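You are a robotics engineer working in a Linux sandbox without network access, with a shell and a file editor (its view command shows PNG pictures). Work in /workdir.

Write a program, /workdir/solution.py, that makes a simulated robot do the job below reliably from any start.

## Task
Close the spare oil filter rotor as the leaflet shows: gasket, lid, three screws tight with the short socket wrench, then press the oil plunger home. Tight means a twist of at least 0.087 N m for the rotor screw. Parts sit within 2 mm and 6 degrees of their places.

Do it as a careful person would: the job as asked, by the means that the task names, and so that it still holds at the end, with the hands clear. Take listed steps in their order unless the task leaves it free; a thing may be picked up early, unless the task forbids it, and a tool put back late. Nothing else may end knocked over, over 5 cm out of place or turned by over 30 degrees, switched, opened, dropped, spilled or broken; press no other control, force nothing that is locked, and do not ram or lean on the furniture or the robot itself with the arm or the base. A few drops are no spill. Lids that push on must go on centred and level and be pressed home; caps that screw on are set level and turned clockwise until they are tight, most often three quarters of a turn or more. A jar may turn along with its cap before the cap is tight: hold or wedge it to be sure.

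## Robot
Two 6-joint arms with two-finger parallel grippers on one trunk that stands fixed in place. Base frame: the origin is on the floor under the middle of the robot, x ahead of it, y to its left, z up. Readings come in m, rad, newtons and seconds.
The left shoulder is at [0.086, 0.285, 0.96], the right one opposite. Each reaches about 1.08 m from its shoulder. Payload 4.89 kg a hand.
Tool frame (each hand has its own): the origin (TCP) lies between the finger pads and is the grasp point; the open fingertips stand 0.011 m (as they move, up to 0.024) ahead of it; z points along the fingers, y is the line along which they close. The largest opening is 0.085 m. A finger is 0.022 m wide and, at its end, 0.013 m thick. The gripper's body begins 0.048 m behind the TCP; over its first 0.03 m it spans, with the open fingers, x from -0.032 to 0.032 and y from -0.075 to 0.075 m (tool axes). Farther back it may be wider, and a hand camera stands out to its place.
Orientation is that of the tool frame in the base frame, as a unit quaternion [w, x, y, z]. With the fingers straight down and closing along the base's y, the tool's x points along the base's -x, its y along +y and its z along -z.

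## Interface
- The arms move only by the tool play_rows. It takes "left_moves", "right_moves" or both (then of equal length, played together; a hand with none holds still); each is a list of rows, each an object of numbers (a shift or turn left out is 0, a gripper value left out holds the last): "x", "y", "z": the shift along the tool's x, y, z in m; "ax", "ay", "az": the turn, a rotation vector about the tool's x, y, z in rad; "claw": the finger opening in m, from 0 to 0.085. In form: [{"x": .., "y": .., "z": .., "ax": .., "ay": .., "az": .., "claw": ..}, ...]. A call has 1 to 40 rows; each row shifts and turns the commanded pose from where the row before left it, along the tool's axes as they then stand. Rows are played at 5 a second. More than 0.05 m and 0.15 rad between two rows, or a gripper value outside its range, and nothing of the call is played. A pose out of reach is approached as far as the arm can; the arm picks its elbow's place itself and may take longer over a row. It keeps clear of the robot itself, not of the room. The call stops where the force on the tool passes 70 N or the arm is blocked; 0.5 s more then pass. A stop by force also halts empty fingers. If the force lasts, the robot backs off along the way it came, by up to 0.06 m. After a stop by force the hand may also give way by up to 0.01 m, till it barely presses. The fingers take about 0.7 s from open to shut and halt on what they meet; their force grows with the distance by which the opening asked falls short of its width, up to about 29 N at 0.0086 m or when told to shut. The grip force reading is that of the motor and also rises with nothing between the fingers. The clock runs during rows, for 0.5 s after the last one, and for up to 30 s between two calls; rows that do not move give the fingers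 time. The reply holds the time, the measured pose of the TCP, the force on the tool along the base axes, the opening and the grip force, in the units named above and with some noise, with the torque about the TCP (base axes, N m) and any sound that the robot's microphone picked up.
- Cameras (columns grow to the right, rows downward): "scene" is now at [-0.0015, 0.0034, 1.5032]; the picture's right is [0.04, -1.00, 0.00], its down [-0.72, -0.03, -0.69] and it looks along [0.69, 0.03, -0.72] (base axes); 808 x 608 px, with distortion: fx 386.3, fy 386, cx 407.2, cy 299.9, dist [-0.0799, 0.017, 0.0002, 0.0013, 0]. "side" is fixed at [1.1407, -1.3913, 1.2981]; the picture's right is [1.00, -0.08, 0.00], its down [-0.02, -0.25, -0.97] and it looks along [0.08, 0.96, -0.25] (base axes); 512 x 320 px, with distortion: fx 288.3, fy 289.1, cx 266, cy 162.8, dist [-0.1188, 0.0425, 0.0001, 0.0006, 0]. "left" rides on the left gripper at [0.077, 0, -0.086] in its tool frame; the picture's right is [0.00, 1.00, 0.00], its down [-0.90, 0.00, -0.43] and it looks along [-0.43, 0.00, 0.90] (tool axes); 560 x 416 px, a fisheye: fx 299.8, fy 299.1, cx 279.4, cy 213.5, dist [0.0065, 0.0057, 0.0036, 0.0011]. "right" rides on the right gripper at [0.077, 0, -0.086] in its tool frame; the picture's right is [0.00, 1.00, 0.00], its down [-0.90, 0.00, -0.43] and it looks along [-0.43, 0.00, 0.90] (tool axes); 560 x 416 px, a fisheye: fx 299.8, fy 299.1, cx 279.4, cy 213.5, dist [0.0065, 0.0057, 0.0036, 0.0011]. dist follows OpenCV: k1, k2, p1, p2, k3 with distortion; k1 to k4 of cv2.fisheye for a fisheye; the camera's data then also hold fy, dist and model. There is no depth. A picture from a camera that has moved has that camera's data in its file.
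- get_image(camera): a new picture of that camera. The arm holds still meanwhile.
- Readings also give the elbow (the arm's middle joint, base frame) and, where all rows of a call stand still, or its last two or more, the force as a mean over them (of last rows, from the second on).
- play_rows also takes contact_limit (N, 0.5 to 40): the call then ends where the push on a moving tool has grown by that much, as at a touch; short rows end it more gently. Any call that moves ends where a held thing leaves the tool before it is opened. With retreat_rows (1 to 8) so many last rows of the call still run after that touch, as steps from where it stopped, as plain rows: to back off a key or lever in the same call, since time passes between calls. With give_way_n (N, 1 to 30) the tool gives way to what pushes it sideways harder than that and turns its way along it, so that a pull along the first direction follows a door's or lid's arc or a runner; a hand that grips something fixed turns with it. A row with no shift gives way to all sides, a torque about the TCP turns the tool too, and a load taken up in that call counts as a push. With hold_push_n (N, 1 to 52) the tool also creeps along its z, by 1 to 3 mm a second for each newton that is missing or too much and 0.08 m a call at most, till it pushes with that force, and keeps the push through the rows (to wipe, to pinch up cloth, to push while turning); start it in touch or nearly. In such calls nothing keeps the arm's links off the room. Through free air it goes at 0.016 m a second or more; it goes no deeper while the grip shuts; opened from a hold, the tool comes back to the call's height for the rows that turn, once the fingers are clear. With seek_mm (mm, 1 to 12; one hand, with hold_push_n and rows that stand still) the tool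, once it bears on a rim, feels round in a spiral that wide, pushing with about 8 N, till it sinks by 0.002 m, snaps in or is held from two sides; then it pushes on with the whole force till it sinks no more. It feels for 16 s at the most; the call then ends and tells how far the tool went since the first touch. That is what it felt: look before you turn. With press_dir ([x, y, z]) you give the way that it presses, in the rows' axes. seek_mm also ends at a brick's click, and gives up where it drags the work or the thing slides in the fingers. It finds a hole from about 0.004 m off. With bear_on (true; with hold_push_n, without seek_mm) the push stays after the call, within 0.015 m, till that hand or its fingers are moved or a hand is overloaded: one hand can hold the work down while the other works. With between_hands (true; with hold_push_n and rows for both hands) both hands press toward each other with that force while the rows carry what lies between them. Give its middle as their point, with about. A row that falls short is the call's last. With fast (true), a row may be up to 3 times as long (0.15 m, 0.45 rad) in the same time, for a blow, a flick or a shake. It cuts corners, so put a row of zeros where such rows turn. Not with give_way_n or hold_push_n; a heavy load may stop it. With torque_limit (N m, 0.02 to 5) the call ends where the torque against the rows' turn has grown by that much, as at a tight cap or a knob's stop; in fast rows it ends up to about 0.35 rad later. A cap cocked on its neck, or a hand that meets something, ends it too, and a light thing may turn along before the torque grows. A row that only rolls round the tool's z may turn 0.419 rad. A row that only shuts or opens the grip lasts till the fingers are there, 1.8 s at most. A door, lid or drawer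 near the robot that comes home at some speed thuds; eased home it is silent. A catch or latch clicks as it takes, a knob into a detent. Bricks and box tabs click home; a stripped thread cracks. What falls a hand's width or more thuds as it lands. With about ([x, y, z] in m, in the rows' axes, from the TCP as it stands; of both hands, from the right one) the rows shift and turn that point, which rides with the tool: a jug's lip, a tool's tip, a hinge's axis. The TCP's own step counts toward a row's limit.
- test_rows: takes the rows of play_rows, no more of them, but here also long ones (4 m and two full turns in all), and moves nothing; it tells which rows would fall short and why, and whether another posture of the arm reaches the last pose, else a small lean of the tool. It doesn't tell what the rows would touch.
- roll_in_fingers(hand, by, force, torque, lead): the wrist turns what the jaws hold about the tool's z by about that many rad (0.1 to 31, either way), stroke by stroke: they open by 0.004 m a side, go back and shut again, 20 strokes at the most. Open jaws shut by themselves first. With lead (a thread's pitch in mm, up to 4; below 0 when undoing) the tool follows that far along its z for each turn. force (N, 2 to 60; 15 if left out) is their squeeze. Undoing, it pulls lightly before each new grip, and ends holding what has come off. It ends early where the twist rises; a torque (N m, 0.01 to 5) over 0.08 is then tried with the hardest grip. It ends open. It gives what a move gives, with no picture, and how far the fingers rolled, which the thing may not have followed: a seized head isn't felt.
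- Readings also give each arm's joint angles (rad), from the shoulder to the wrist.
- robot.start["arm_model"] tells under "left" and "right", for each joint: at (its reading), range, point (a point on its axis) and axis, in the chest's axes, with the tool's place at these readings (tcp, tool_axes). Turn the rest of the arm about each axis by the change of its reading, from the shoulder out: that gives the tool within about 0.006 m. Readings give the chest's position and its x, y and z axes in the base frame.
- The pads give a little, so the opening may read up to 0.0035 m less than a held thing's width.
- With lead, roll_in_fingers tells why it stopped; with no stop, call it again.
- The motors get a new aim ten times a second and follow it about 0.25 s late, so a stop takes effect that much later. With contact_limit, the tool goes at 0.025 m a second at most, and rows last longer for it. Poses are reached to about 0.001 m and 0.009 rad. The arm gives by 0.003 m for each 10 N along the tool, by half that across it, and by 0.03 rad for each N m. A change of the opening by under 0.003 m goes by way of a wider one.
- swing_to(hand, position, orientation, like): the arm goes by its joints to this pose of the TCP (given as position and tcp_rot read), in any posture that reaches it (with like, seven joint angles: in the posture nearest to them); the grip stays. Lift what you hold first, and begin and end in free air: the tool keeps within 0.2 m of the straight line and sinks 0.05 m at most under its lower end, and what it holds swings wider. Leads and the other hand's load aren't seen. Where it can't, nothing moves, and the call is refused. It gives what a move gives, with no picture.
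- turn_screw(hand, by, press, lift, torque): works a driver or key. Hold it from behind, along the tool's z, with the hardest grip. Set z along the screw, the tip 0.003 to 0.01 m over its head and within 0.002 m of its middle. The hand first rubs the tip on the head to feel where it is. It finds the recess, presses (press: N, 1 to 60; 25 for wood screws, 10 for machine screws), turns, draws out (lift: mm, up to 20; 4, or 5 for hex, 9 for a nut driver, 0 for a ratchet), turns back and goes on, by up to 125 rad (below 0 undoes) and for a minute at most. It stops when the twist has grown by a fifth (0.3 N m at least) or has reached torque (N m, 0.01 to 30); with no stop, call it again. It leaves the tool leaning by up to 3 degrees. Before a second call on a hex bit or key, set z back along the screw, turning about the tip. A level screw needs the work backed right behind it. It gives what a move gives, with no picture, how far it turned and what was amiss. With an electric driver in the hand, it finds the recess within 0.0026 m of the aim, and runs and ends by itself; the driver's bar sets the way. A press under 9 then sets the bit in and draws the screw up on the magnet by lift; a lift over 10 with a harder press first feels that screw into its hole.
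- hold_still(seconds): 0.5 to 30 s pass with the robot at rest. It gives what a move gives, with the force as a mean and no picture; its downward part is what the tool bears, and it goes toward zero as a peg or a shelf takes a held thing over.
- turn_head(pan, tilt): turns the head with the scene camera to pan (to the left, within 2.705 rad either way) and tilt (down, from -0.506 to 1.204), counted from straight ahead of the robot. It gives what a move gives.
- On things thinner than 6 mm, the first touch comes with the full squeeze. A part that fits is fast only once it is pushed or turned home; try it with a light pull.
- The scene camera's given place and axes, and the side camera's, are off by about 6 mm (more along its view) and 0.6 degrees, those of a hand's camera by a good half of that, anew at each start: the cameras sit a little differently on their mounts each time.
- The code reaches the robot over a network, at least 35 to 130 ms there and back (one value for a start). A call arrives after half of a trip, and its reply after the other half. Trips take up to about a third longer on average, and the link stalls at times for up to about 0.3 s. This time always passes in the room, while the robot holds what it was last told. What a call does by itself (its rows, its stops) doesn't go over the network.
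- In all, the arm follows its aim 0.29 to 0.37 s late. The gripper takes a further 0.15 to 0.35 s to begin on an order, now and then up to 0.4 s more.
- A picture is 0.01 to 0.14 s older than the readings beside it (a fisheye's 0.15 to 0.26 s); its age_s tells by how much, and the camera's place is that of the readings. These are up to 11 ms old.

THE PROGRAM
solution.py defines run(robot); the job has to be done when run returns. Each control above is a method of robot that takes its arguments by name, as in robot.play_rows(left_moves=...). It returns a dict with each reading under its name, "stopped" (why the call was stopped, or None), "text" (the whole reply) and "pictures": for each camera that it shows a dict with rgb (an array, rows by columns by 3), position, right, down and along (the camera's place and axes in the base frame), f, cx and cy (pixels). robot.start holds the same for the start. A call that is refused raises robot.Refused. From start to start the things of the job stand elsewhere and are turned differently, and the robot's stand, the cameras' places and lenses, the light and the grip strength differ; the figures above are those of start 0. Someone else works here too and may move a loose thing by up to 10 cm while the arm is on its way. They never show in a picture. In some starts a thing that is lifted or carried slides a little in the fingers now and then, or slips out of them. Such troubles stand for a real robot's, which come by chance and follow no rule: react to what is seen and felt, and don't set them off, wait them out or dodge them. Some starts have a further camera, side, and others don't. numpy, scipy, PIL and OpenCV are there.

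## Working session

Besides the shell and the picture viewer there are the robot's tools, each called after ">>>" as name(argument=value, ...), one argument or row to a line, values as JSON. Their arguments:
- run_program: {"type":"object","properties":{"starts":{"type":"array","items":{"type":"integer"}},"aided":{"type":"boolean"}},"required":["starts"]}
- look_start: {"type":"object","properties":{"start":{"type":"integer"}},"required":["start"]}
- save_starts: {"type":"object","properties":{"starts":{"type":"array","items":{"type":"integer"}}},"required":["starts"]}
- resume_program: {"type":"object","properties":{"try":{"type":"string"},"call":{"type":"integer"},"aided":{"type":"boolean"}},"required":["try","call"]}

Start 0 reads:
clock: 0.0
left_position: [0.6741, 0.4027, 1.0945]
left_tcp_rot: [0.0, 0.001, 1.0, 0.0]
left_wrist_force: [0.7, 0.2, 0.3]
left_wrist_torque: [0.0, 0.0, 0.0]
left_gripper_width: 0.0851
left_grasp_force: 0.0
left_joint angles: [-0.192, 0.26, 0.0, 1.398, 1.658, 1.571, -0.192]
left_elbow: [0.1682, 0.4332, 1.3717]
right_position: [0.5481, -0.1161, 1.089]
right_tcp_rot: [0.0, 0.0, 1.0, 0.001]
right_wrist_force: [-0.8, 0.2, 0.7]
right_wrist_torque: [0.03, 0.03, 0.0]
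right_gripper_width: 0.0852
right_grasp_force: 0.0
right_joint angles: [0.321, 0.166, 0.0, 1.529, 1.695, 1.569, 0.321]
right_elbow: [0.1245, -0.3903, 1.378]
chest position: [-0.0001, 0.0, 0.96]
chest axes: [[1.0, 0.0, 0.0], [0.0, 1.0, 0.0], [0.0, 0.0, 1.0]]
head pan, tilt: [0.04, 0.805]
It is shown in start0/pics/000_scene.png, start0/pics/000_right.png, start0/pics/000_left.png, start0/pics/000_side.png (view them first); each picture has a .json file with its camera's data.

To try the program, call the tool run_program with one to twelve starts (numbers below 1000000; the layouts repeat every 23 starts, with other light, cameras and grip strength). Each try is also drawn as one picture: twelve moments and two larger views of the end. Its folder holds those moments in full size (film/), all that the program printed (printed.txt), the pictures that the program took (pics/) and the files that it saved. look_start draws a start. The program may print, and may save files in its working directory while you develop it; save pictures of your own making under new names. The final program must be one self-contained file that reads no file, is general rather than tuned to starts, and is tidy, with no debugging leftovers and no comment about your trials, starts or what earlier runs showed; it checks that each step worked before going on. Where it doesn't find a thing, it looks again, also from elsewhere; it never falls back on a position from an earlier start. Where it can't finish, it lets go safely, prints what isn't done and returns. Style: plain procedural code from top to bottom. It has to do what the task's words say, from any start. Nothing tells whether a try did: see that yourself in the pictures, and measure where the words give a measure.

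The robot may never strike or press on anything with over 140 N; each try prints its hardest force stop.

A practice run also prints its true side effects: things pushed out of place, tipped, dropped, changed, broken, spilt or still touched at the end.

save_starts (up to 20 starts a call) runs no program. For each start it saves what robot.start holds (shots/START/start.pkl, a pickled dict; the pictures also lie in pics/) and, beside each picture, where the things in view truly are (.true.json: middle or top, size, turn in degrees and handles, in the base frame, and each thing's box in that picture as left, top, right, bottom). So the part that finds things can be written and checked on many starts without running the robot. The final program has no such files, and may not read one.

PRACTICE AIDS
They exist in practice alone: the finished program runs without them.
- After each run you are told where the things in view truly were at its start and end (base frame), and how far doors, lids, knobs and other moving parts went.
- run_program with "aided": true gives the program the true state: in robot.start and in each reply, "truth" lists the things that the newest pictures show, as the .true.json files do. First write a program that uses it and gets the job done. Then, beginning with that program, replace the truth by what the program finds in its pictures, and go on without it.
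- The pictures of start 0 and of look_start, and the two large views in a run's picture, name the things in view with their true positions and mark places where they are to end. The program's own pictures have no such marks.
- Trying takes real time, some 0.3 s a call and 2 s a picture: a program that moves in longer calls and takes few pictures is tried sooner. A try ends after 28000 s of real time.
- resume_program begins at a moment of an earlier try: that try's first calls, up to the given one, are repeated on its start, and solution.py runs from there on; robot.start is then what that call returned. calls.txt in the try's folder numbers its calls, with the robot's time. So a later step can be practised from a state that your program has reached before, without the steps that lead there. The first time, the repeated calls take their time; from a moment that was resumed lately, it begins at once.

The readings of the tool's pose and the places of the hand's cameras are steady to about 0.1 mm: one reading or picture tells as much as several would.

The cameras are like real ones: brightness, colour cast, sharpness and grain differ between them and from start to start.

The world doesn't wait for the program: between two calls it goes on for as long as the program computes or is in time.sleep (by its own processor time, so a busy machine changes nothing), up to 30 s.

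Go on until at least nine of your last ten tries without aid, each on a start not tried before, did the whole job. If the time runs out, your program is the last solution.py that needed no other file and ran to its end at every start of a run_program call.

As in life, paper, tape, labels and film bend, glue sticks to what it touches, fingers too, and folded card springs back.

```bash
cd /workdir; ls -laR . | head -50; for f in start0/pics/*.json; do echo $f; cat $f; echo; done; nproc; free -g; python3 -c "import cv2, numpy, scipy; print(cv2.__version__, numpy.__version__, scipy.__version__)"
```

```text
.:
total 16
drwxr-xr-x  4 agent agent 4096 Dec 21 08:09 .
drwxr-xr-x 22 root  root  4096 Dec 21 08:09 ..
drwxr-xr-x  2 agent agent 4096 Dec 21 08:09 pics
drwxr-xr-x  3 agent agent 4096 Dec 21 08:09 start0

./pics:
total 8
drwxr-xr-x 2 agent agent 4096 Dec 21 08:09 .
drwxr-xr-x 4 agent agent 4096 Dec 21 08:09 ..

./start0:
total 12
drwxr-xr-x 3 agent agent 4096 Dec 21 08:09 .
drwxr-xr-x 4 agent agent 4096 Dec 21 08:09 ..
drwxr-xr-x 2 agent agent 4096 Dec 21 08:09 pics

./start0/pics:
total 1480
drwxr-xr-x 2 agent agent   4096 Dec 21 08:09 .
drwxr-xr-x 3 agent agent   4096 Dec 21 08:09 ..
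-rw-r--r-- 1 agent agent    271 Jan  1  1970 000_left.json
-rw-r--r-- 1 agent agent 298361 Jan  1  1970 000_left.png
-rw-r--r-- 1 agent agent    271 Jan  1  1970 000_right.json
-rw-r--r-- 1 agent agent 303145 Jan  1  1970 000_right.png
-rw-r--r-- 1 agent agent    275 Jan  1  1970 000_scene.json
-rw-r--r-- 1 agent agent 663548 Jan  1  1970 000_scene.png
-rw-r--r-- 1 agent agent    276 Jan  1  1970 000_side.json
-rw-r--r-- 1 agent agent 219454 Jan  1  1970 000_side.png
start0/pics/000_left.json
{"position": [0.5971, 0.4033, 1.1806], "right": [0.0003, 1.0, -0.0011], "down": [0.9022, 0.0002, 0.4313], "along": [0.4313, -0.0011, -0.9022], "f": 299.8, "cx": 279.4, "cy": 213.5, "fy": 299.1, "dist": [0.0065, 0.0057, 0.0036, 0.0011], "model": "fisheye", "age_s": 0.173}
start0/pics/000_right.json
{"position": [0.4713, -0.1154, 1.1761], "right": [-0.0003, 1.0, 0.0002], "down": [0.9018, 0.0002, 0.4321], "along": [0.4321, 0.0003, -0.9018], "f": 299.8, "cx": 279.4, "cy": 213.5, "fy": 299.1, "dist": [0.0065, 0.0057, 0.0036, 0.0011], "model": "fisheye", "age_s": 0.153}
start0/pics/000_scene.json
{"position": [-0.0015, 0.0034, 1.5032], "right": [0.0397, -0.9992, 0.0], "down": [-0.7198, -0.0286, -0.6936], "along": [0.693, 0.0275, -0.7204], "f": 386.3, "cx": 407.2, "cy": 299.9, "fy": 386.0, "dist": [-0.0799, 0.017, 0.0002, 0.0013, 0], "model": "radial", "age_s": 0.016}
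start0/pics/000_side.json
{"position": [1.1407, -1.3913, 1.2981], "right": [0.9965, -0.0833, 0.0], "down": [-0.021, -0.2506, -0.9679], "along": [0.0807, 0.9645, -0.2515], "f": 288.3, "cx": 266.0, "cy": 162.8, "fy": 289.1, "dist": [-0.1188, 0.0425, 0.0001, 0.0006, 0], "model": "radial", "age_s": 0.036}
2
               total        used        free      shared  buff/cache   available
Mem:               3           0           3           0           0           3
Swap:              0           0           0
4.12.0 2.3.5 1.16.1
```

View /workdir/start0/pics/000_scene.png

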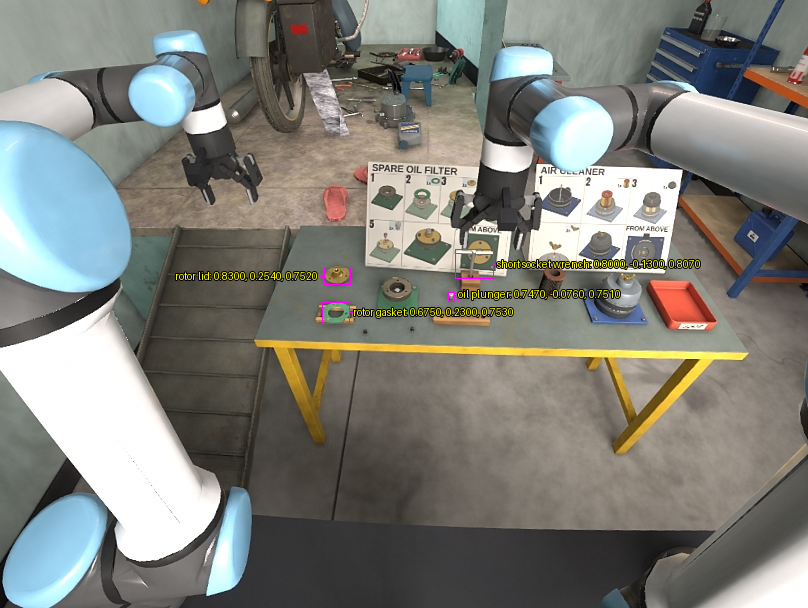

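View /workdir/start0/pics/000_right.png

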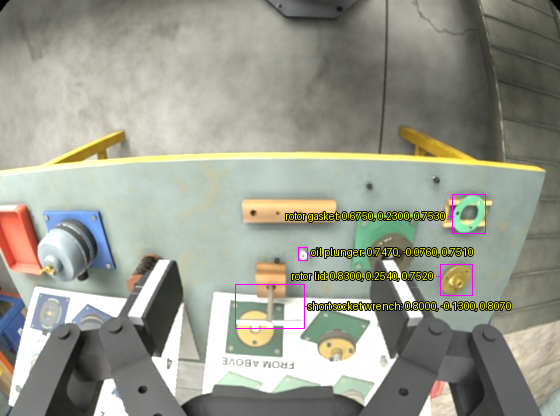

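View /workdir/start0/pics/000_left.png

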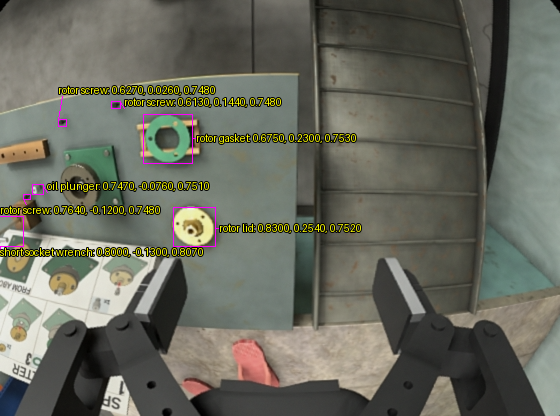

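View /workdir/start0/pics/000_side.png

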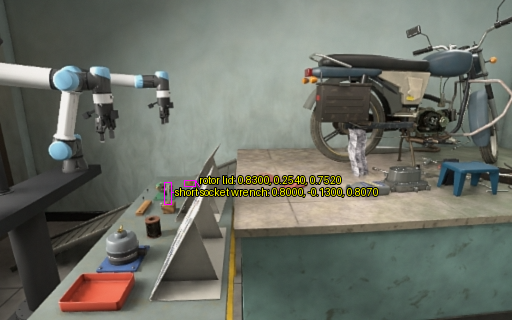

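>>> save_starts(
  starts=[0,1,2,3,4,5,6,7,8,9,10,11,12,13,14,15,16,17,18,19],
)

```text
shots/0: start.pkl, pics/000_scene.true.json, pics/000_right.true.json, pics/000_left.true.json, pics/000_side.true.json
shots/1: start.pkl, pics/000_scene.true.json, pics/000_right.true.json, pics/000_left.true.json, pics/000_side.true.json
shots/2: start.pkl, pics/000_scene.true.json, pics/000_right.true.json, pics/000_left.true.json, pics/000_side.true.json
shots/3: start.pkl, pics/000_scene.true.json, pics/000_right.true.json, pics/000_left.true.json, pics/000_side.true.json
shots/4: start.pkl, pics/000_scene.true.json, pics/000_right.true.json, pics/000_left.true.json, pics/000_side.true.json
shots/5: start.pkl, pics/000_scene.true.json, pics/000_right.true.json, pics/000_left.true.json, pics/000_side.true.json
shots/6: start.pkl, pics/000_scene.true.json, pics/000_right.true.json, pics/000_left.true.json, pics/000_side.true.json
shots/7: start.pkl, pics/000_scene.true.json, pics/000_right.true.json, pics/000_left.true.json, pics/000_side.true.json
shots/8: start.pkl, pics/000_scene.true.json, pics/000_right.true.json, pics/000_left.true.json, pics/000_side.true.json
shots/9: start.pkl, pics/000_scene.true.json, pics/000_right.true.json, pics/000_left.true.json, pics/000_side.true.json
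shots/10: start.pkl, pics/000_scene.true.json, pics/000_right.true.json, pics/000_left.true.json, pics/000_side.true.json
shots/11: start.pkl, pics/000_scene.true.json, pics/000_right.true.json, pics/000_left.true.json, pics/000_side.true.json
shots/12: start.pkl, pics/000_scene.true.json, pics/000_right.true.json, pics/000_left.true.json, pics/000_side.true.json
shots/13: start.pkl, pics/000_scene.true.json, pics/000_right.true.json, pics/000_left.true.json, pics/000_side.true.json
shots/14: start.pkl, pics/000_scene.true.json, pics/000_right.true.json, pics/000_left.true.json, pics/000_side.true.json
shots/15: start.pkl, pics/000_scene.true.json, pics/000_right.true.json, pics/000_left.true.json, pics/000_side.true.json
shots/16: start.pkl, pics/000_scene.true.json, pics/000_right.true.json, pics/000_left.true.json, pics/000_side.true.json
shots/17: start.pkl, pics/000_scene.true.json, pics/000_right.true.json, pics/000_left.true.json, pics/000_side.true.json
shots/18: start.pkl, pics/000_scene.true.json, pics/000_right.true.json, pics/000_left.true.json, pics/000_side.true.json
shots/19: start.pkl, pics/000_scene.true.json, pics/000_right.true.json, pics/000_left.true.json, pics/000_side.true.json
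```

```bash
cd /workdir; ls -R shots | head -30; ls pics | head; cat shots/0/*/*.true.json shots/0/*.true.json 2>/dev/null | head -150
```

```text
shots:
0
1
10
11
12
13
14
15
16
17
18
19
2
3
4
5
6
7
8
9

shots/0:
pics
start.pkl

shots/0/pics:
000_left.json
000_left.png
000_left.true.json
{"time_s": 0.0, "things": [{"name": "rotor gasket", "centre": [0.675, 0.23, 0.753], "size": [0.074, 0.073, 0.002], "yaw": -65.0, "tilt": 0, "foot_top_z": [0.752, 0.753], "box": [143, 114, 192, 163]}, {"name": "rotor lid", "centre": [0.83, 0.254, 0.752], "size": [0.074, 0.073, 0.024], "yaw": -74.0, "tilt": 0, "foot_top_z": [0.74, 0.764], "box": [173, 207, 215, 246]}, {"name": "rotor screw", "centre": [0.613, 0.144, 0.748], "size": [0.01, 0.01, 0.016], "yaw": -158.0, "tilt": 0, "foot_top_z": [0.74, 0.756], "box": [111, 101, 120, 108]}, {"name": "rotor screw", "centre": [0.764, -0.12, 0.748], "size": [0.01, 0.01, 0.016], "yaw": 34.0, "tilt": 0, "foot_top_z": [0.74, 0.756], "box": [23, 194, 30, 199]}, {"name": "rotor screw", "centre": [0.627, 0.026, 0.748], "size": [0.01, 0.01, 0.016], "yaw": 7.0, "tilt": 0, "foot_top_z": [0.74, 0.756], "box": [58, 119, 66, 126]}, {"name": "oil plunger", "centre": [0.747, -0.076, 0.751], "size": [0.015, 0.015, 0.022], "yaw": -95.0, "tilt": 0, "foot_top_z": [0.74, 0.762], "box": [32, 184, 43, 194]}, {"name": "short socket wrench", "centre": [0.8, -0.13, 0.807], "size": [0.014, 0.1, 0.126], "yaw": 0.0, "tilt": 0, "foot_top_z": [0.744, 0.87], "box": [-24, 216, 23, 246]}]}{"time_s": 0.0, "things": [{"name": "rotor gasket", "centre": [0.675, 0.23, 0.753], "size": [0.074, 0.073, 0.002], "yaw": -65.0, "tilt": 0, "foot_top_z": [0.752, 0.753], "box": [452, 194, 485, 233]}, {"name": "rotor lid", "centre": [0.83, 0.254, 0.752], "size": [0.074, 0.073, 0.024], "yaw":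 -74.0, "tilt": 0, "foot_top_z": [0.74, 0.764], "box": [440, 264, 472, 295]}, {"name": "rotor screw", "centre": [0.613, 0.144, 0.748], "size": [0.01, 0.01, 0.016], "yaw": -158.0, "tilt": 0, "foot_top_z": [0.74, 0.756]}, {"name": "rotor screw", "centre": [0.764, -0.12, 0.748], "size": [0.01, 0.01, 0.016], "yaw": 34.0, "tilt": 0, "foot_top_z": [0.74, 0.756]}, {"name": "rotor screw", "centre": [0.627, 0.026, 0.748], "size": [0.01, 0.01, 0.016], "yaw": 7.0, "tilt": 0, "foot_top_z": [0.74, 0.756]}, {"name": "oil plunger", "centre": [0.747, -0.076, 0.751], "size": [0.015, 0.015, 0.022], "yaw": -95.0, "tilt": 0, "foot_top_z": [0.74, 0.762], "box": [298, 247, 307, 260]}, {"name": "short socket wrench", "centre": [0.8, -0.13, 0.807], "size": [0.014, 0.1, 0.126], "yaw": 0.0, "tilt": 0, "foot_top_z": [0.744, 0.87], "box": [235, 284, 304, 328]}]}{"time_s": 0.0, "things": [{"name": "rotor gasket", "centre": [0.675, 0.23, 0.753], "size": [0.074, 0.073, 0.002], "yaw": -65.0, "tilt": 0, "foot_top_z": [0.752, 0.753], "box": [322, 302, 349, 323]}, {"name": "rotor lid", "centre": [0.83, 0.254, 0.752], "size": [0.074, 0.073, 0.024], "yaw": -74.0, "tilt": 0, "foot_top_z": [0.74, 0.764], "box": [324, 267, 350, 284]}, {"name": "rotor screw", "centre": [0.613, 0.144, 0.748], "size": [0.01, 0.01, 0.016], "yaw": -158.0, "tilt": 0, "foot_top_z": [0.74, 0.756]}, {"name": "rotor screw", "centre": [0.764, -0.12, 0.748], "size": [0.01, 0.01, 0.016], "yaw": 34.0, "tilt": 0, "foot_top_z": [0.74, 0.756]}, {"name": "rotor screw", "centre": [0.627, 0.026, 0.748], "size": [0.01, 0.01, 0.016], "yaw": 7.0, "tilt": 0, "foot_top_z": [0.74, 0.756]}, {"name": "oil plunger", "centre": [0.747, -0.076, 0.751], "size": [0.015, 0.015, 0.022], "yaw": -95.0, "tilt": 0, "foot_top_z": [0.74, 0.762], "box": [448, 292, 454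, 301]}, {"name": "short socket wrench", "centre": [0.8, -0.13, 0.807], "size": [0.014, 0.1, 0.126], "yaw": 0.0, "tilt": 0, "foot_top_z": [0.744, 0.87], "box": [455, 249, 493, 278]}]}{"time_s": 0.0, "things": [{"name": "rotor gasket", "centre": [0.675, 0.23, 0.753], "size": [0.074, 0.073, 0.002], "yaw": -65.0, "tilt": 0, "foot_top_z": [0.752, 0.753]}, {"name": "rotor lid", "centre": [0.83, 0.254, 0.752], "size": [0.074, 0.073, 0.024], "yaw": -74.0, "tilt": 0, "foot_top_z": [0.74, 0.764], "box": [184, 180, 195, 186]}, {"name": "rotor screw", "centre": [0.613, 0.144, 0.748], "size": [0.01, 0.01, 0.016], "yaw": -158.0, "tilt": 0, "foot_top_z": [0.74, 0.756]}, {"name": "rotor screw", "centre": [0.764, -0.12, 0.748], "size": [0.01, 0.01, 0.016], "yaw": 34.0, "tilt": 0, "foot_top_z": [0.74, 0.756]}, {"name": "rotor screw", "centre": [0.627, 0.026, 0.748], "size": [0.01, 0.01, 0.016], "yaw": 7.0, "tilt": 0, "foot_top_z": [0.74, 0.756]}, {"name": "oil plunger", "centre": [0.747, -0.076, 0.751], "size": [0.015, 0.015, 0.022], "yaw": -95.0, "tilt": 0, "foot_top_z": [0.74, 0.762]}, {"name": "short socket wrench", "centre": [0.8, -0.13, 0.807], "size": [0.014, 0.1, 0.126], "yaw": 0.0, "tilt": 0, "foot_top_z": [0.744, 0.87], "box": [164, 182, 171, 204]}]}
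```

>>> save_starts(
  starts=[20,21,22,23,24,25,26,27,28,29,30,31,32,33,34,35,36,37,38,39],
)

```text
shots/20: start.pkl, pics/000_scene.true.json, pics/000_right.true.json, pics/000_left.true.json, pics/000_side.true.json
shots/21: start.pkl, pics/000_scene.true.json, pics/000_right.true.json, pics/000_left.true.json, pics/000_side.true.json
shots/22: start.pkl, pics/000_scene.true.json, pics/000_right.true.json, pics/000_left.true.json, pics/000_side.true.json
shots/23: start.pkl, pics/000_scene.true.json, pics/000_right.true.json, pics/000_left.true.json, pics/000_side.true.json
shots/24: start.pkl, pics/000_scene.true.json, pics/000_right.true.json, pics/000_left.true.json, pics/000_side.true.json
shots/25: start.pkl, pics/000_scene.true.json, pics/000_right.true.json, pics/000_left.true.json, pics/000_side.true.json
shots/26: start.pkl, pics/000_scene.true.json, pics/000_right.true.json, pics/000_left.true.json, pics/000_side.true.json
shots/27: start.pkl, pics/000_scene.true.json, pics/000_right.true.json, pics/000_left.true.json, pics/000_side.true.json
shots/28: start.pkl, pics/000_scene.true.json, pics/000_right.true.json, pics/000_left.true.json, pics/000_side.true.json
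shots/29: start.pkl, pics/000_scene.true.json, pics/000_right.true.json, pics/000_left.true.json, pics/000_side.true.json
shots/30: start.pkl, pics/000_scene.true.json, pics/000_right.true.json, pics/000_left.true.json, pics/000_side.true.json
shots/31: start.pkl, pics/000_scene.true.json, pics/000_right.true.json, pics/000_left.true.json, pics/000_side.true.json
shots/32: start.pkl, pics/000_scene.true.json, pics/000_right.true.json, pics/000_left.true.json, pics/000_side.true.json
shots/33: start.pkl, pics/000_scene.true.json, pics/000_right.true.json, pics/000_left.true.json, pics/000_side.true.json
shots/34: start.pkl, pics/000_scene.true.json, pics/000_right.true.json, pics/000_left.true.json, pics/000_side.true.json
shots/35: start.pkl, pics/000_scene.true.json, pics/000_right.true.json, pics/000_left.true.json, pics/000_side.true.json
shots/36: start.pkl, pics/000_scene.true.json, pics/000_right.true.json, pics/000_left.true.json, pics/000_side.true.json
shots/37: start.pkl, pics/000_scene.true.json, pics/000_right.true.json, pics/000_left.true.json, pics/000_side.true.json
shots/38: start.pkl, pics/000_scene.true.json, pics/000_right.true.json, pics/000_left.true.json, pics/000_side.true.json
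shots/39: start.pkl, pics/000_scene.true.json, pics/000_right.true.json, pics/000_left.true.json, pics/000_side.true.json
```

```bash
cd /workdir; cat > t_list.py <<'E'
import pickle, json, glob, numpy as np
s=pickle.load(open('shots/0/start.pkl','rb'))
for k,v in s.items():
    if k=='pictures':
        for c,p in v.items(): print(c,{a:(b.shape if a=='rgb' else b) for a,b in p.items()})
    else: print(k,repr(v))
for i in range(40):
    s=pickle.load(open(f'shots/{i}/start.pkl','rb'))
    th={}
    for f in glob.glob(f'shots/{i}/pics/*.true.json'):
        for t in json.load(open(f))['things']:
            th[(t['name'],tuple(t['centre']))]=t
    print(i, list(s['pictures']), s['left_position'], s['right_position'], s['chest position'], s['head pan, tilt'])
    for k in sorted(th): print('    ',k,th[k]['yaw'],th[k]['tilt'],th[k]['size'],th[k]['foot_top_z'])
E
python3 t_list.py
```

```text
stopped None
text 'clock: 0.0\nleft_position: [0.6741, 0.4027, 1.0945]\nleft_tcp_rot: [0.0, 0.001, 1.0, 0.0]\nleft_wrist_force: [0.7, 0.2, 0.3]\nleft_wrist_torque: [0.0, 0.0, 0.0]\nleft_gripper_width: 0.0851\nleft_grasp_force: 0.0\nleft_joint angles: [-0.192, 0.26, 0.0, 1.398, 1.658, 1.571, -0.192]\nleft_elbow: [0.1682, 0.4332, 1.3717]\nright_position: [0.5481, -0.1161, 1.089]\nright_tcp_rot: [0.0, 0.0, 1.0, 0.001]\nright_wrist_force: [-0.8, 0.2, 0.7]\nright_wrist_torque: [0.03, 0.03, 0.0]\nright_gripper_width: 0.0852\nright_grasp_force: 0.0\nright_joint angles: [0.321, 0.166, 0.0, 1.529, 1.695, 1.569, 0.321]\nright_elbow: [0.1245, -0.3903, 1.378]\nchest position: [-0.0001, 0.0, 0.96]\nchest axes: [[1.0, 0.0, 0.0], [0.0, 1.0, 0.0], [0.0, 0.0, 1.0]]\nhead pan, tilt: [0.04, 0.805]'
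clock 0.0
left_position [0.6741, 0.4027, 1.0945]
left_tcp_rot [0.0, 0.001, 1.0, 0.0]
left_wrist_force [0.7, 0.2, 0.3]
left_wrist_torque [0.0, 0.0, 0.0]
left_gripper_width 0.0851
left_grasp_force 0.0
left_joint angles [-0.192, 0.26, 0.0, 1.398, 1.658, 1.571, -0.192]
left_elbow [0.1682, 0.4332, 1.3717]
right_position [0.5481, -0.1161, 1.089]
right_tcp_rot [0.0, 0.0, 1.0, 0.001]
right_wrist_force [-0.8, 0.2, 0.7]
right_wrist_torque [0.03, 0.03, 0.0]
right_gripper_width 0.0852
right_grasp_force 0.0
right_joint angles [0.321, 0.166, 0.0, 1.529, 1.695, 1.569, 0.321]
right_elbow [0.1245, -0.3903, 1.378]
chest position [-0.0001, 0.0, 0.96]
chest axes [[1.0, 0.0, 0.0], [0.0, 1.0, 0.0], [0.0, 0.0, 1.0]]
head pan, tilt [0.04, 0.805]
scene {'position': array([-1.5000e-03,  3.4000e-03,  1.5032e+00]), 'right': array([ 0.0397, -0.9992,  0.    ]), 'down': array([-0.7198, -0.0286, -0.6936]), 'along': array([ 0.693 ,  0.0275, -0.7204]), 'f': 386.3, 'cx': 407.2, 'cy': 299.9, 'fy': 386.0, 'dist': array([-0.0799,  0.017 ,  0.0002,  0.0013,  0.    ]), 'model': 'radial', 'age_s': 0.016, 'rgb': (608, 808, 3)}
right {'position': array([ 0.4713, -0.1154,  1.1761]), 'right': array([-3.e-04,  1.e+00,  2.e-04]), 'down': array([9.018e-01, 2.000e-04, 4.321e-01]), 'along': array([ 4.321e-01,  3.000e-04, -9.018e-01]), 'f': 299.8, 'cx': 279.4, 'cy': 213.5, 'fy': 299.1, 'dist': array([0.0065, 0.0057, 0.0036, 0.0011]), 'model': 'fisheye', 'age_s': 0.153, 'rgb': (416, 560, 3)}
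left {'position': array([0.5971, 0.4033, 1.1806]), 'right': array([ 3.0e-04,  1.0e+00, -1.1e-03]), 'down': array([9.022e-01, 2.000e-04, 4.313e-01]), 'along': array([ 0.4313, -0.0011, -0.9022]), 'f': 299.8, 'cx': 279.4, 'cy': 213.5, 'fy': 299.1, 'dist': array([0.0065, 0.0057, 0.0036, 0.0011]), 'model': 'fisheye', 'age_s': 0.173, 'rgb': (416, 560, 3)}
side {'position': array([ 1.1407, -1.3913,  1.2981]), 'right': array([ 0.9965, -0.0833,  0.    ]), 'down': array([-0.021 , -0.2506, -0.9679]), 'along': array([ 0.0807,  0.9645, -0.2515]), 'f': 288.3, 'cx': 266.0, 'cy': 162.8, 'fy': 289.1, 'dist': array([-1.188e-01,  4.250e-02,  1.000e-04,  6.000e-04,  0.000e+00]), 'model': 'radial', 'age_s': 0.036, 'rgb': (320, 512, 3)}
arm_model {'left': {'at': [-0.19146, 0.25953, 0.0, 1.39853, 1.65806, 1.5708, -0.19286], 'range': [[-2.96706, 2.96706], [-1.65806, 1.95477], [0.0, 0.0], [0.03491, 2.86234], [-1.15192, 4.76475], [-2.96706, 2.96706], [-3.05433, 3.05433]], 'point': [[0.06, 0.42, 0.0], [0.0863, 0.2845, 0.0], [0.0863, 0.2845, 0.0], [0.1684, 0.4339, 0.4108], [0.5518, 0.5082, 0.3766], [0.5759, 0.3835, 0.3766], [0.6741, 0.4026, 0.2766]], 'axis': [[0.0, 0.0, -1.0], [-0.1904, 0.9817, 0.0], [0.0, 0.0, 0.0], [-0.1904, 0.9817, 0.0], [0.1904, -0.9817, 0.0], [0.9817, 0.1904, 0.0], [0.0, 0.0001, 1.0]], 'slides': [False, False, False, False, False, False, False], 'tcp': [0.6741, 0.4026, 0.1346], 'tool_axes': [[-1.0, 0.0013, 0.0], [0.0013, 1.0, -0.0001], [0.0, -0.0001, -1.0]]}, 'right': {'at': [0.32114, 0.16511, 0.0, 1.52908, 1.69541, 1.56992, 0.32166], 'range': [[-2.96706, 2.96706], [-1.65806, 1.95477], [0.0, 0.0], [0.03491, 2.86234], [-1.15192, 4.76475], [-2.96706, 2.96706], [-3.05433, 3.05433]], 'point': [[0.06, -0.42, 0.0], [0.0164, -0.2891, 0.0], [0.0164, -0.2891, 0.0], [0.1241, -0.3913, 0.4192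], [0.4932, -0.2685, 0.3709], [0.4531, -0.148, 0.3709], [0.5481, -0.1163, 0.2711]], 'axis': [[0.0, 0.0, 1.0], [-0.3157, 0.9489, 0.0], [0.0, 0.0, 0.0], [-0.3157, 0.9489, 0.0], [0.3157, -0.9489, 0.0], [-0.9489, -0.3157, -0.0012], [0.0008, 0.0013, -1.0]], 'slides': [False, False, False, False, False, False, False], 'tcp': [0.5482, -0.1161, 0.129], 'tool_axes': [[-1.0, 0.0005, -0.0008], [0.0005, 1.0, 0.0013], [0.0008, 0.0013, -1.0]]}}
0 ['scene', 'right', 'left', 'side'] [0.6741, 0.4027, 1.0945] [0.5481, -0.1161, 1.089] [-0.0001, 0.0, 0.96] [0.04, 0.805]
     ('oil plunger', (0.747, -0.076, 0.751)) -95.0 0 [0.015, 0.015, 0.022] [0.74, 0.762]
     ('rotor gasket', (0.675, 0.23, 0.753)) -65.0 0 [0.074, 0.073, 0.002] [0.752, 0.753]
     ('rotor lid', (0.83, 0.254, 0.752)) -74.0 0 [0.074, 0.073, 0.024] [0.74, 0.764]
     ('rotor screw', (0.613, 0.144, 0.748)) -158.0 0 [0.01, 0.01, 0.016] [0.74, 0.756]
     ('rotor screw', (0.627, 0.026, 0.748)) 7.0 0 [0.01, 0.01, 0.016] [0.74, 0.756]
     ('rotor screw', (0.764, -0.12, 0.748)) 34.0 0 [0.01, 0.01, 0.016] [0.74, 0.756]
     ('short socket wrench', (0.8, -0.13, 0.807)) 0.0 0 [0.014, 0.1, 0.126] [0.744, 0.87]Traceback (most recent call last):
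  File "/workdir/t_list.py", line 13, in <module>
    print(i, list(s['pictures']), s['left_position'], s['right_position'], s['chest position'], s['head pan, tilt'])
                                                                                                ~^^^^^^^^^^^^^^^^^^
KeyError: 'head pan, tilt'
```

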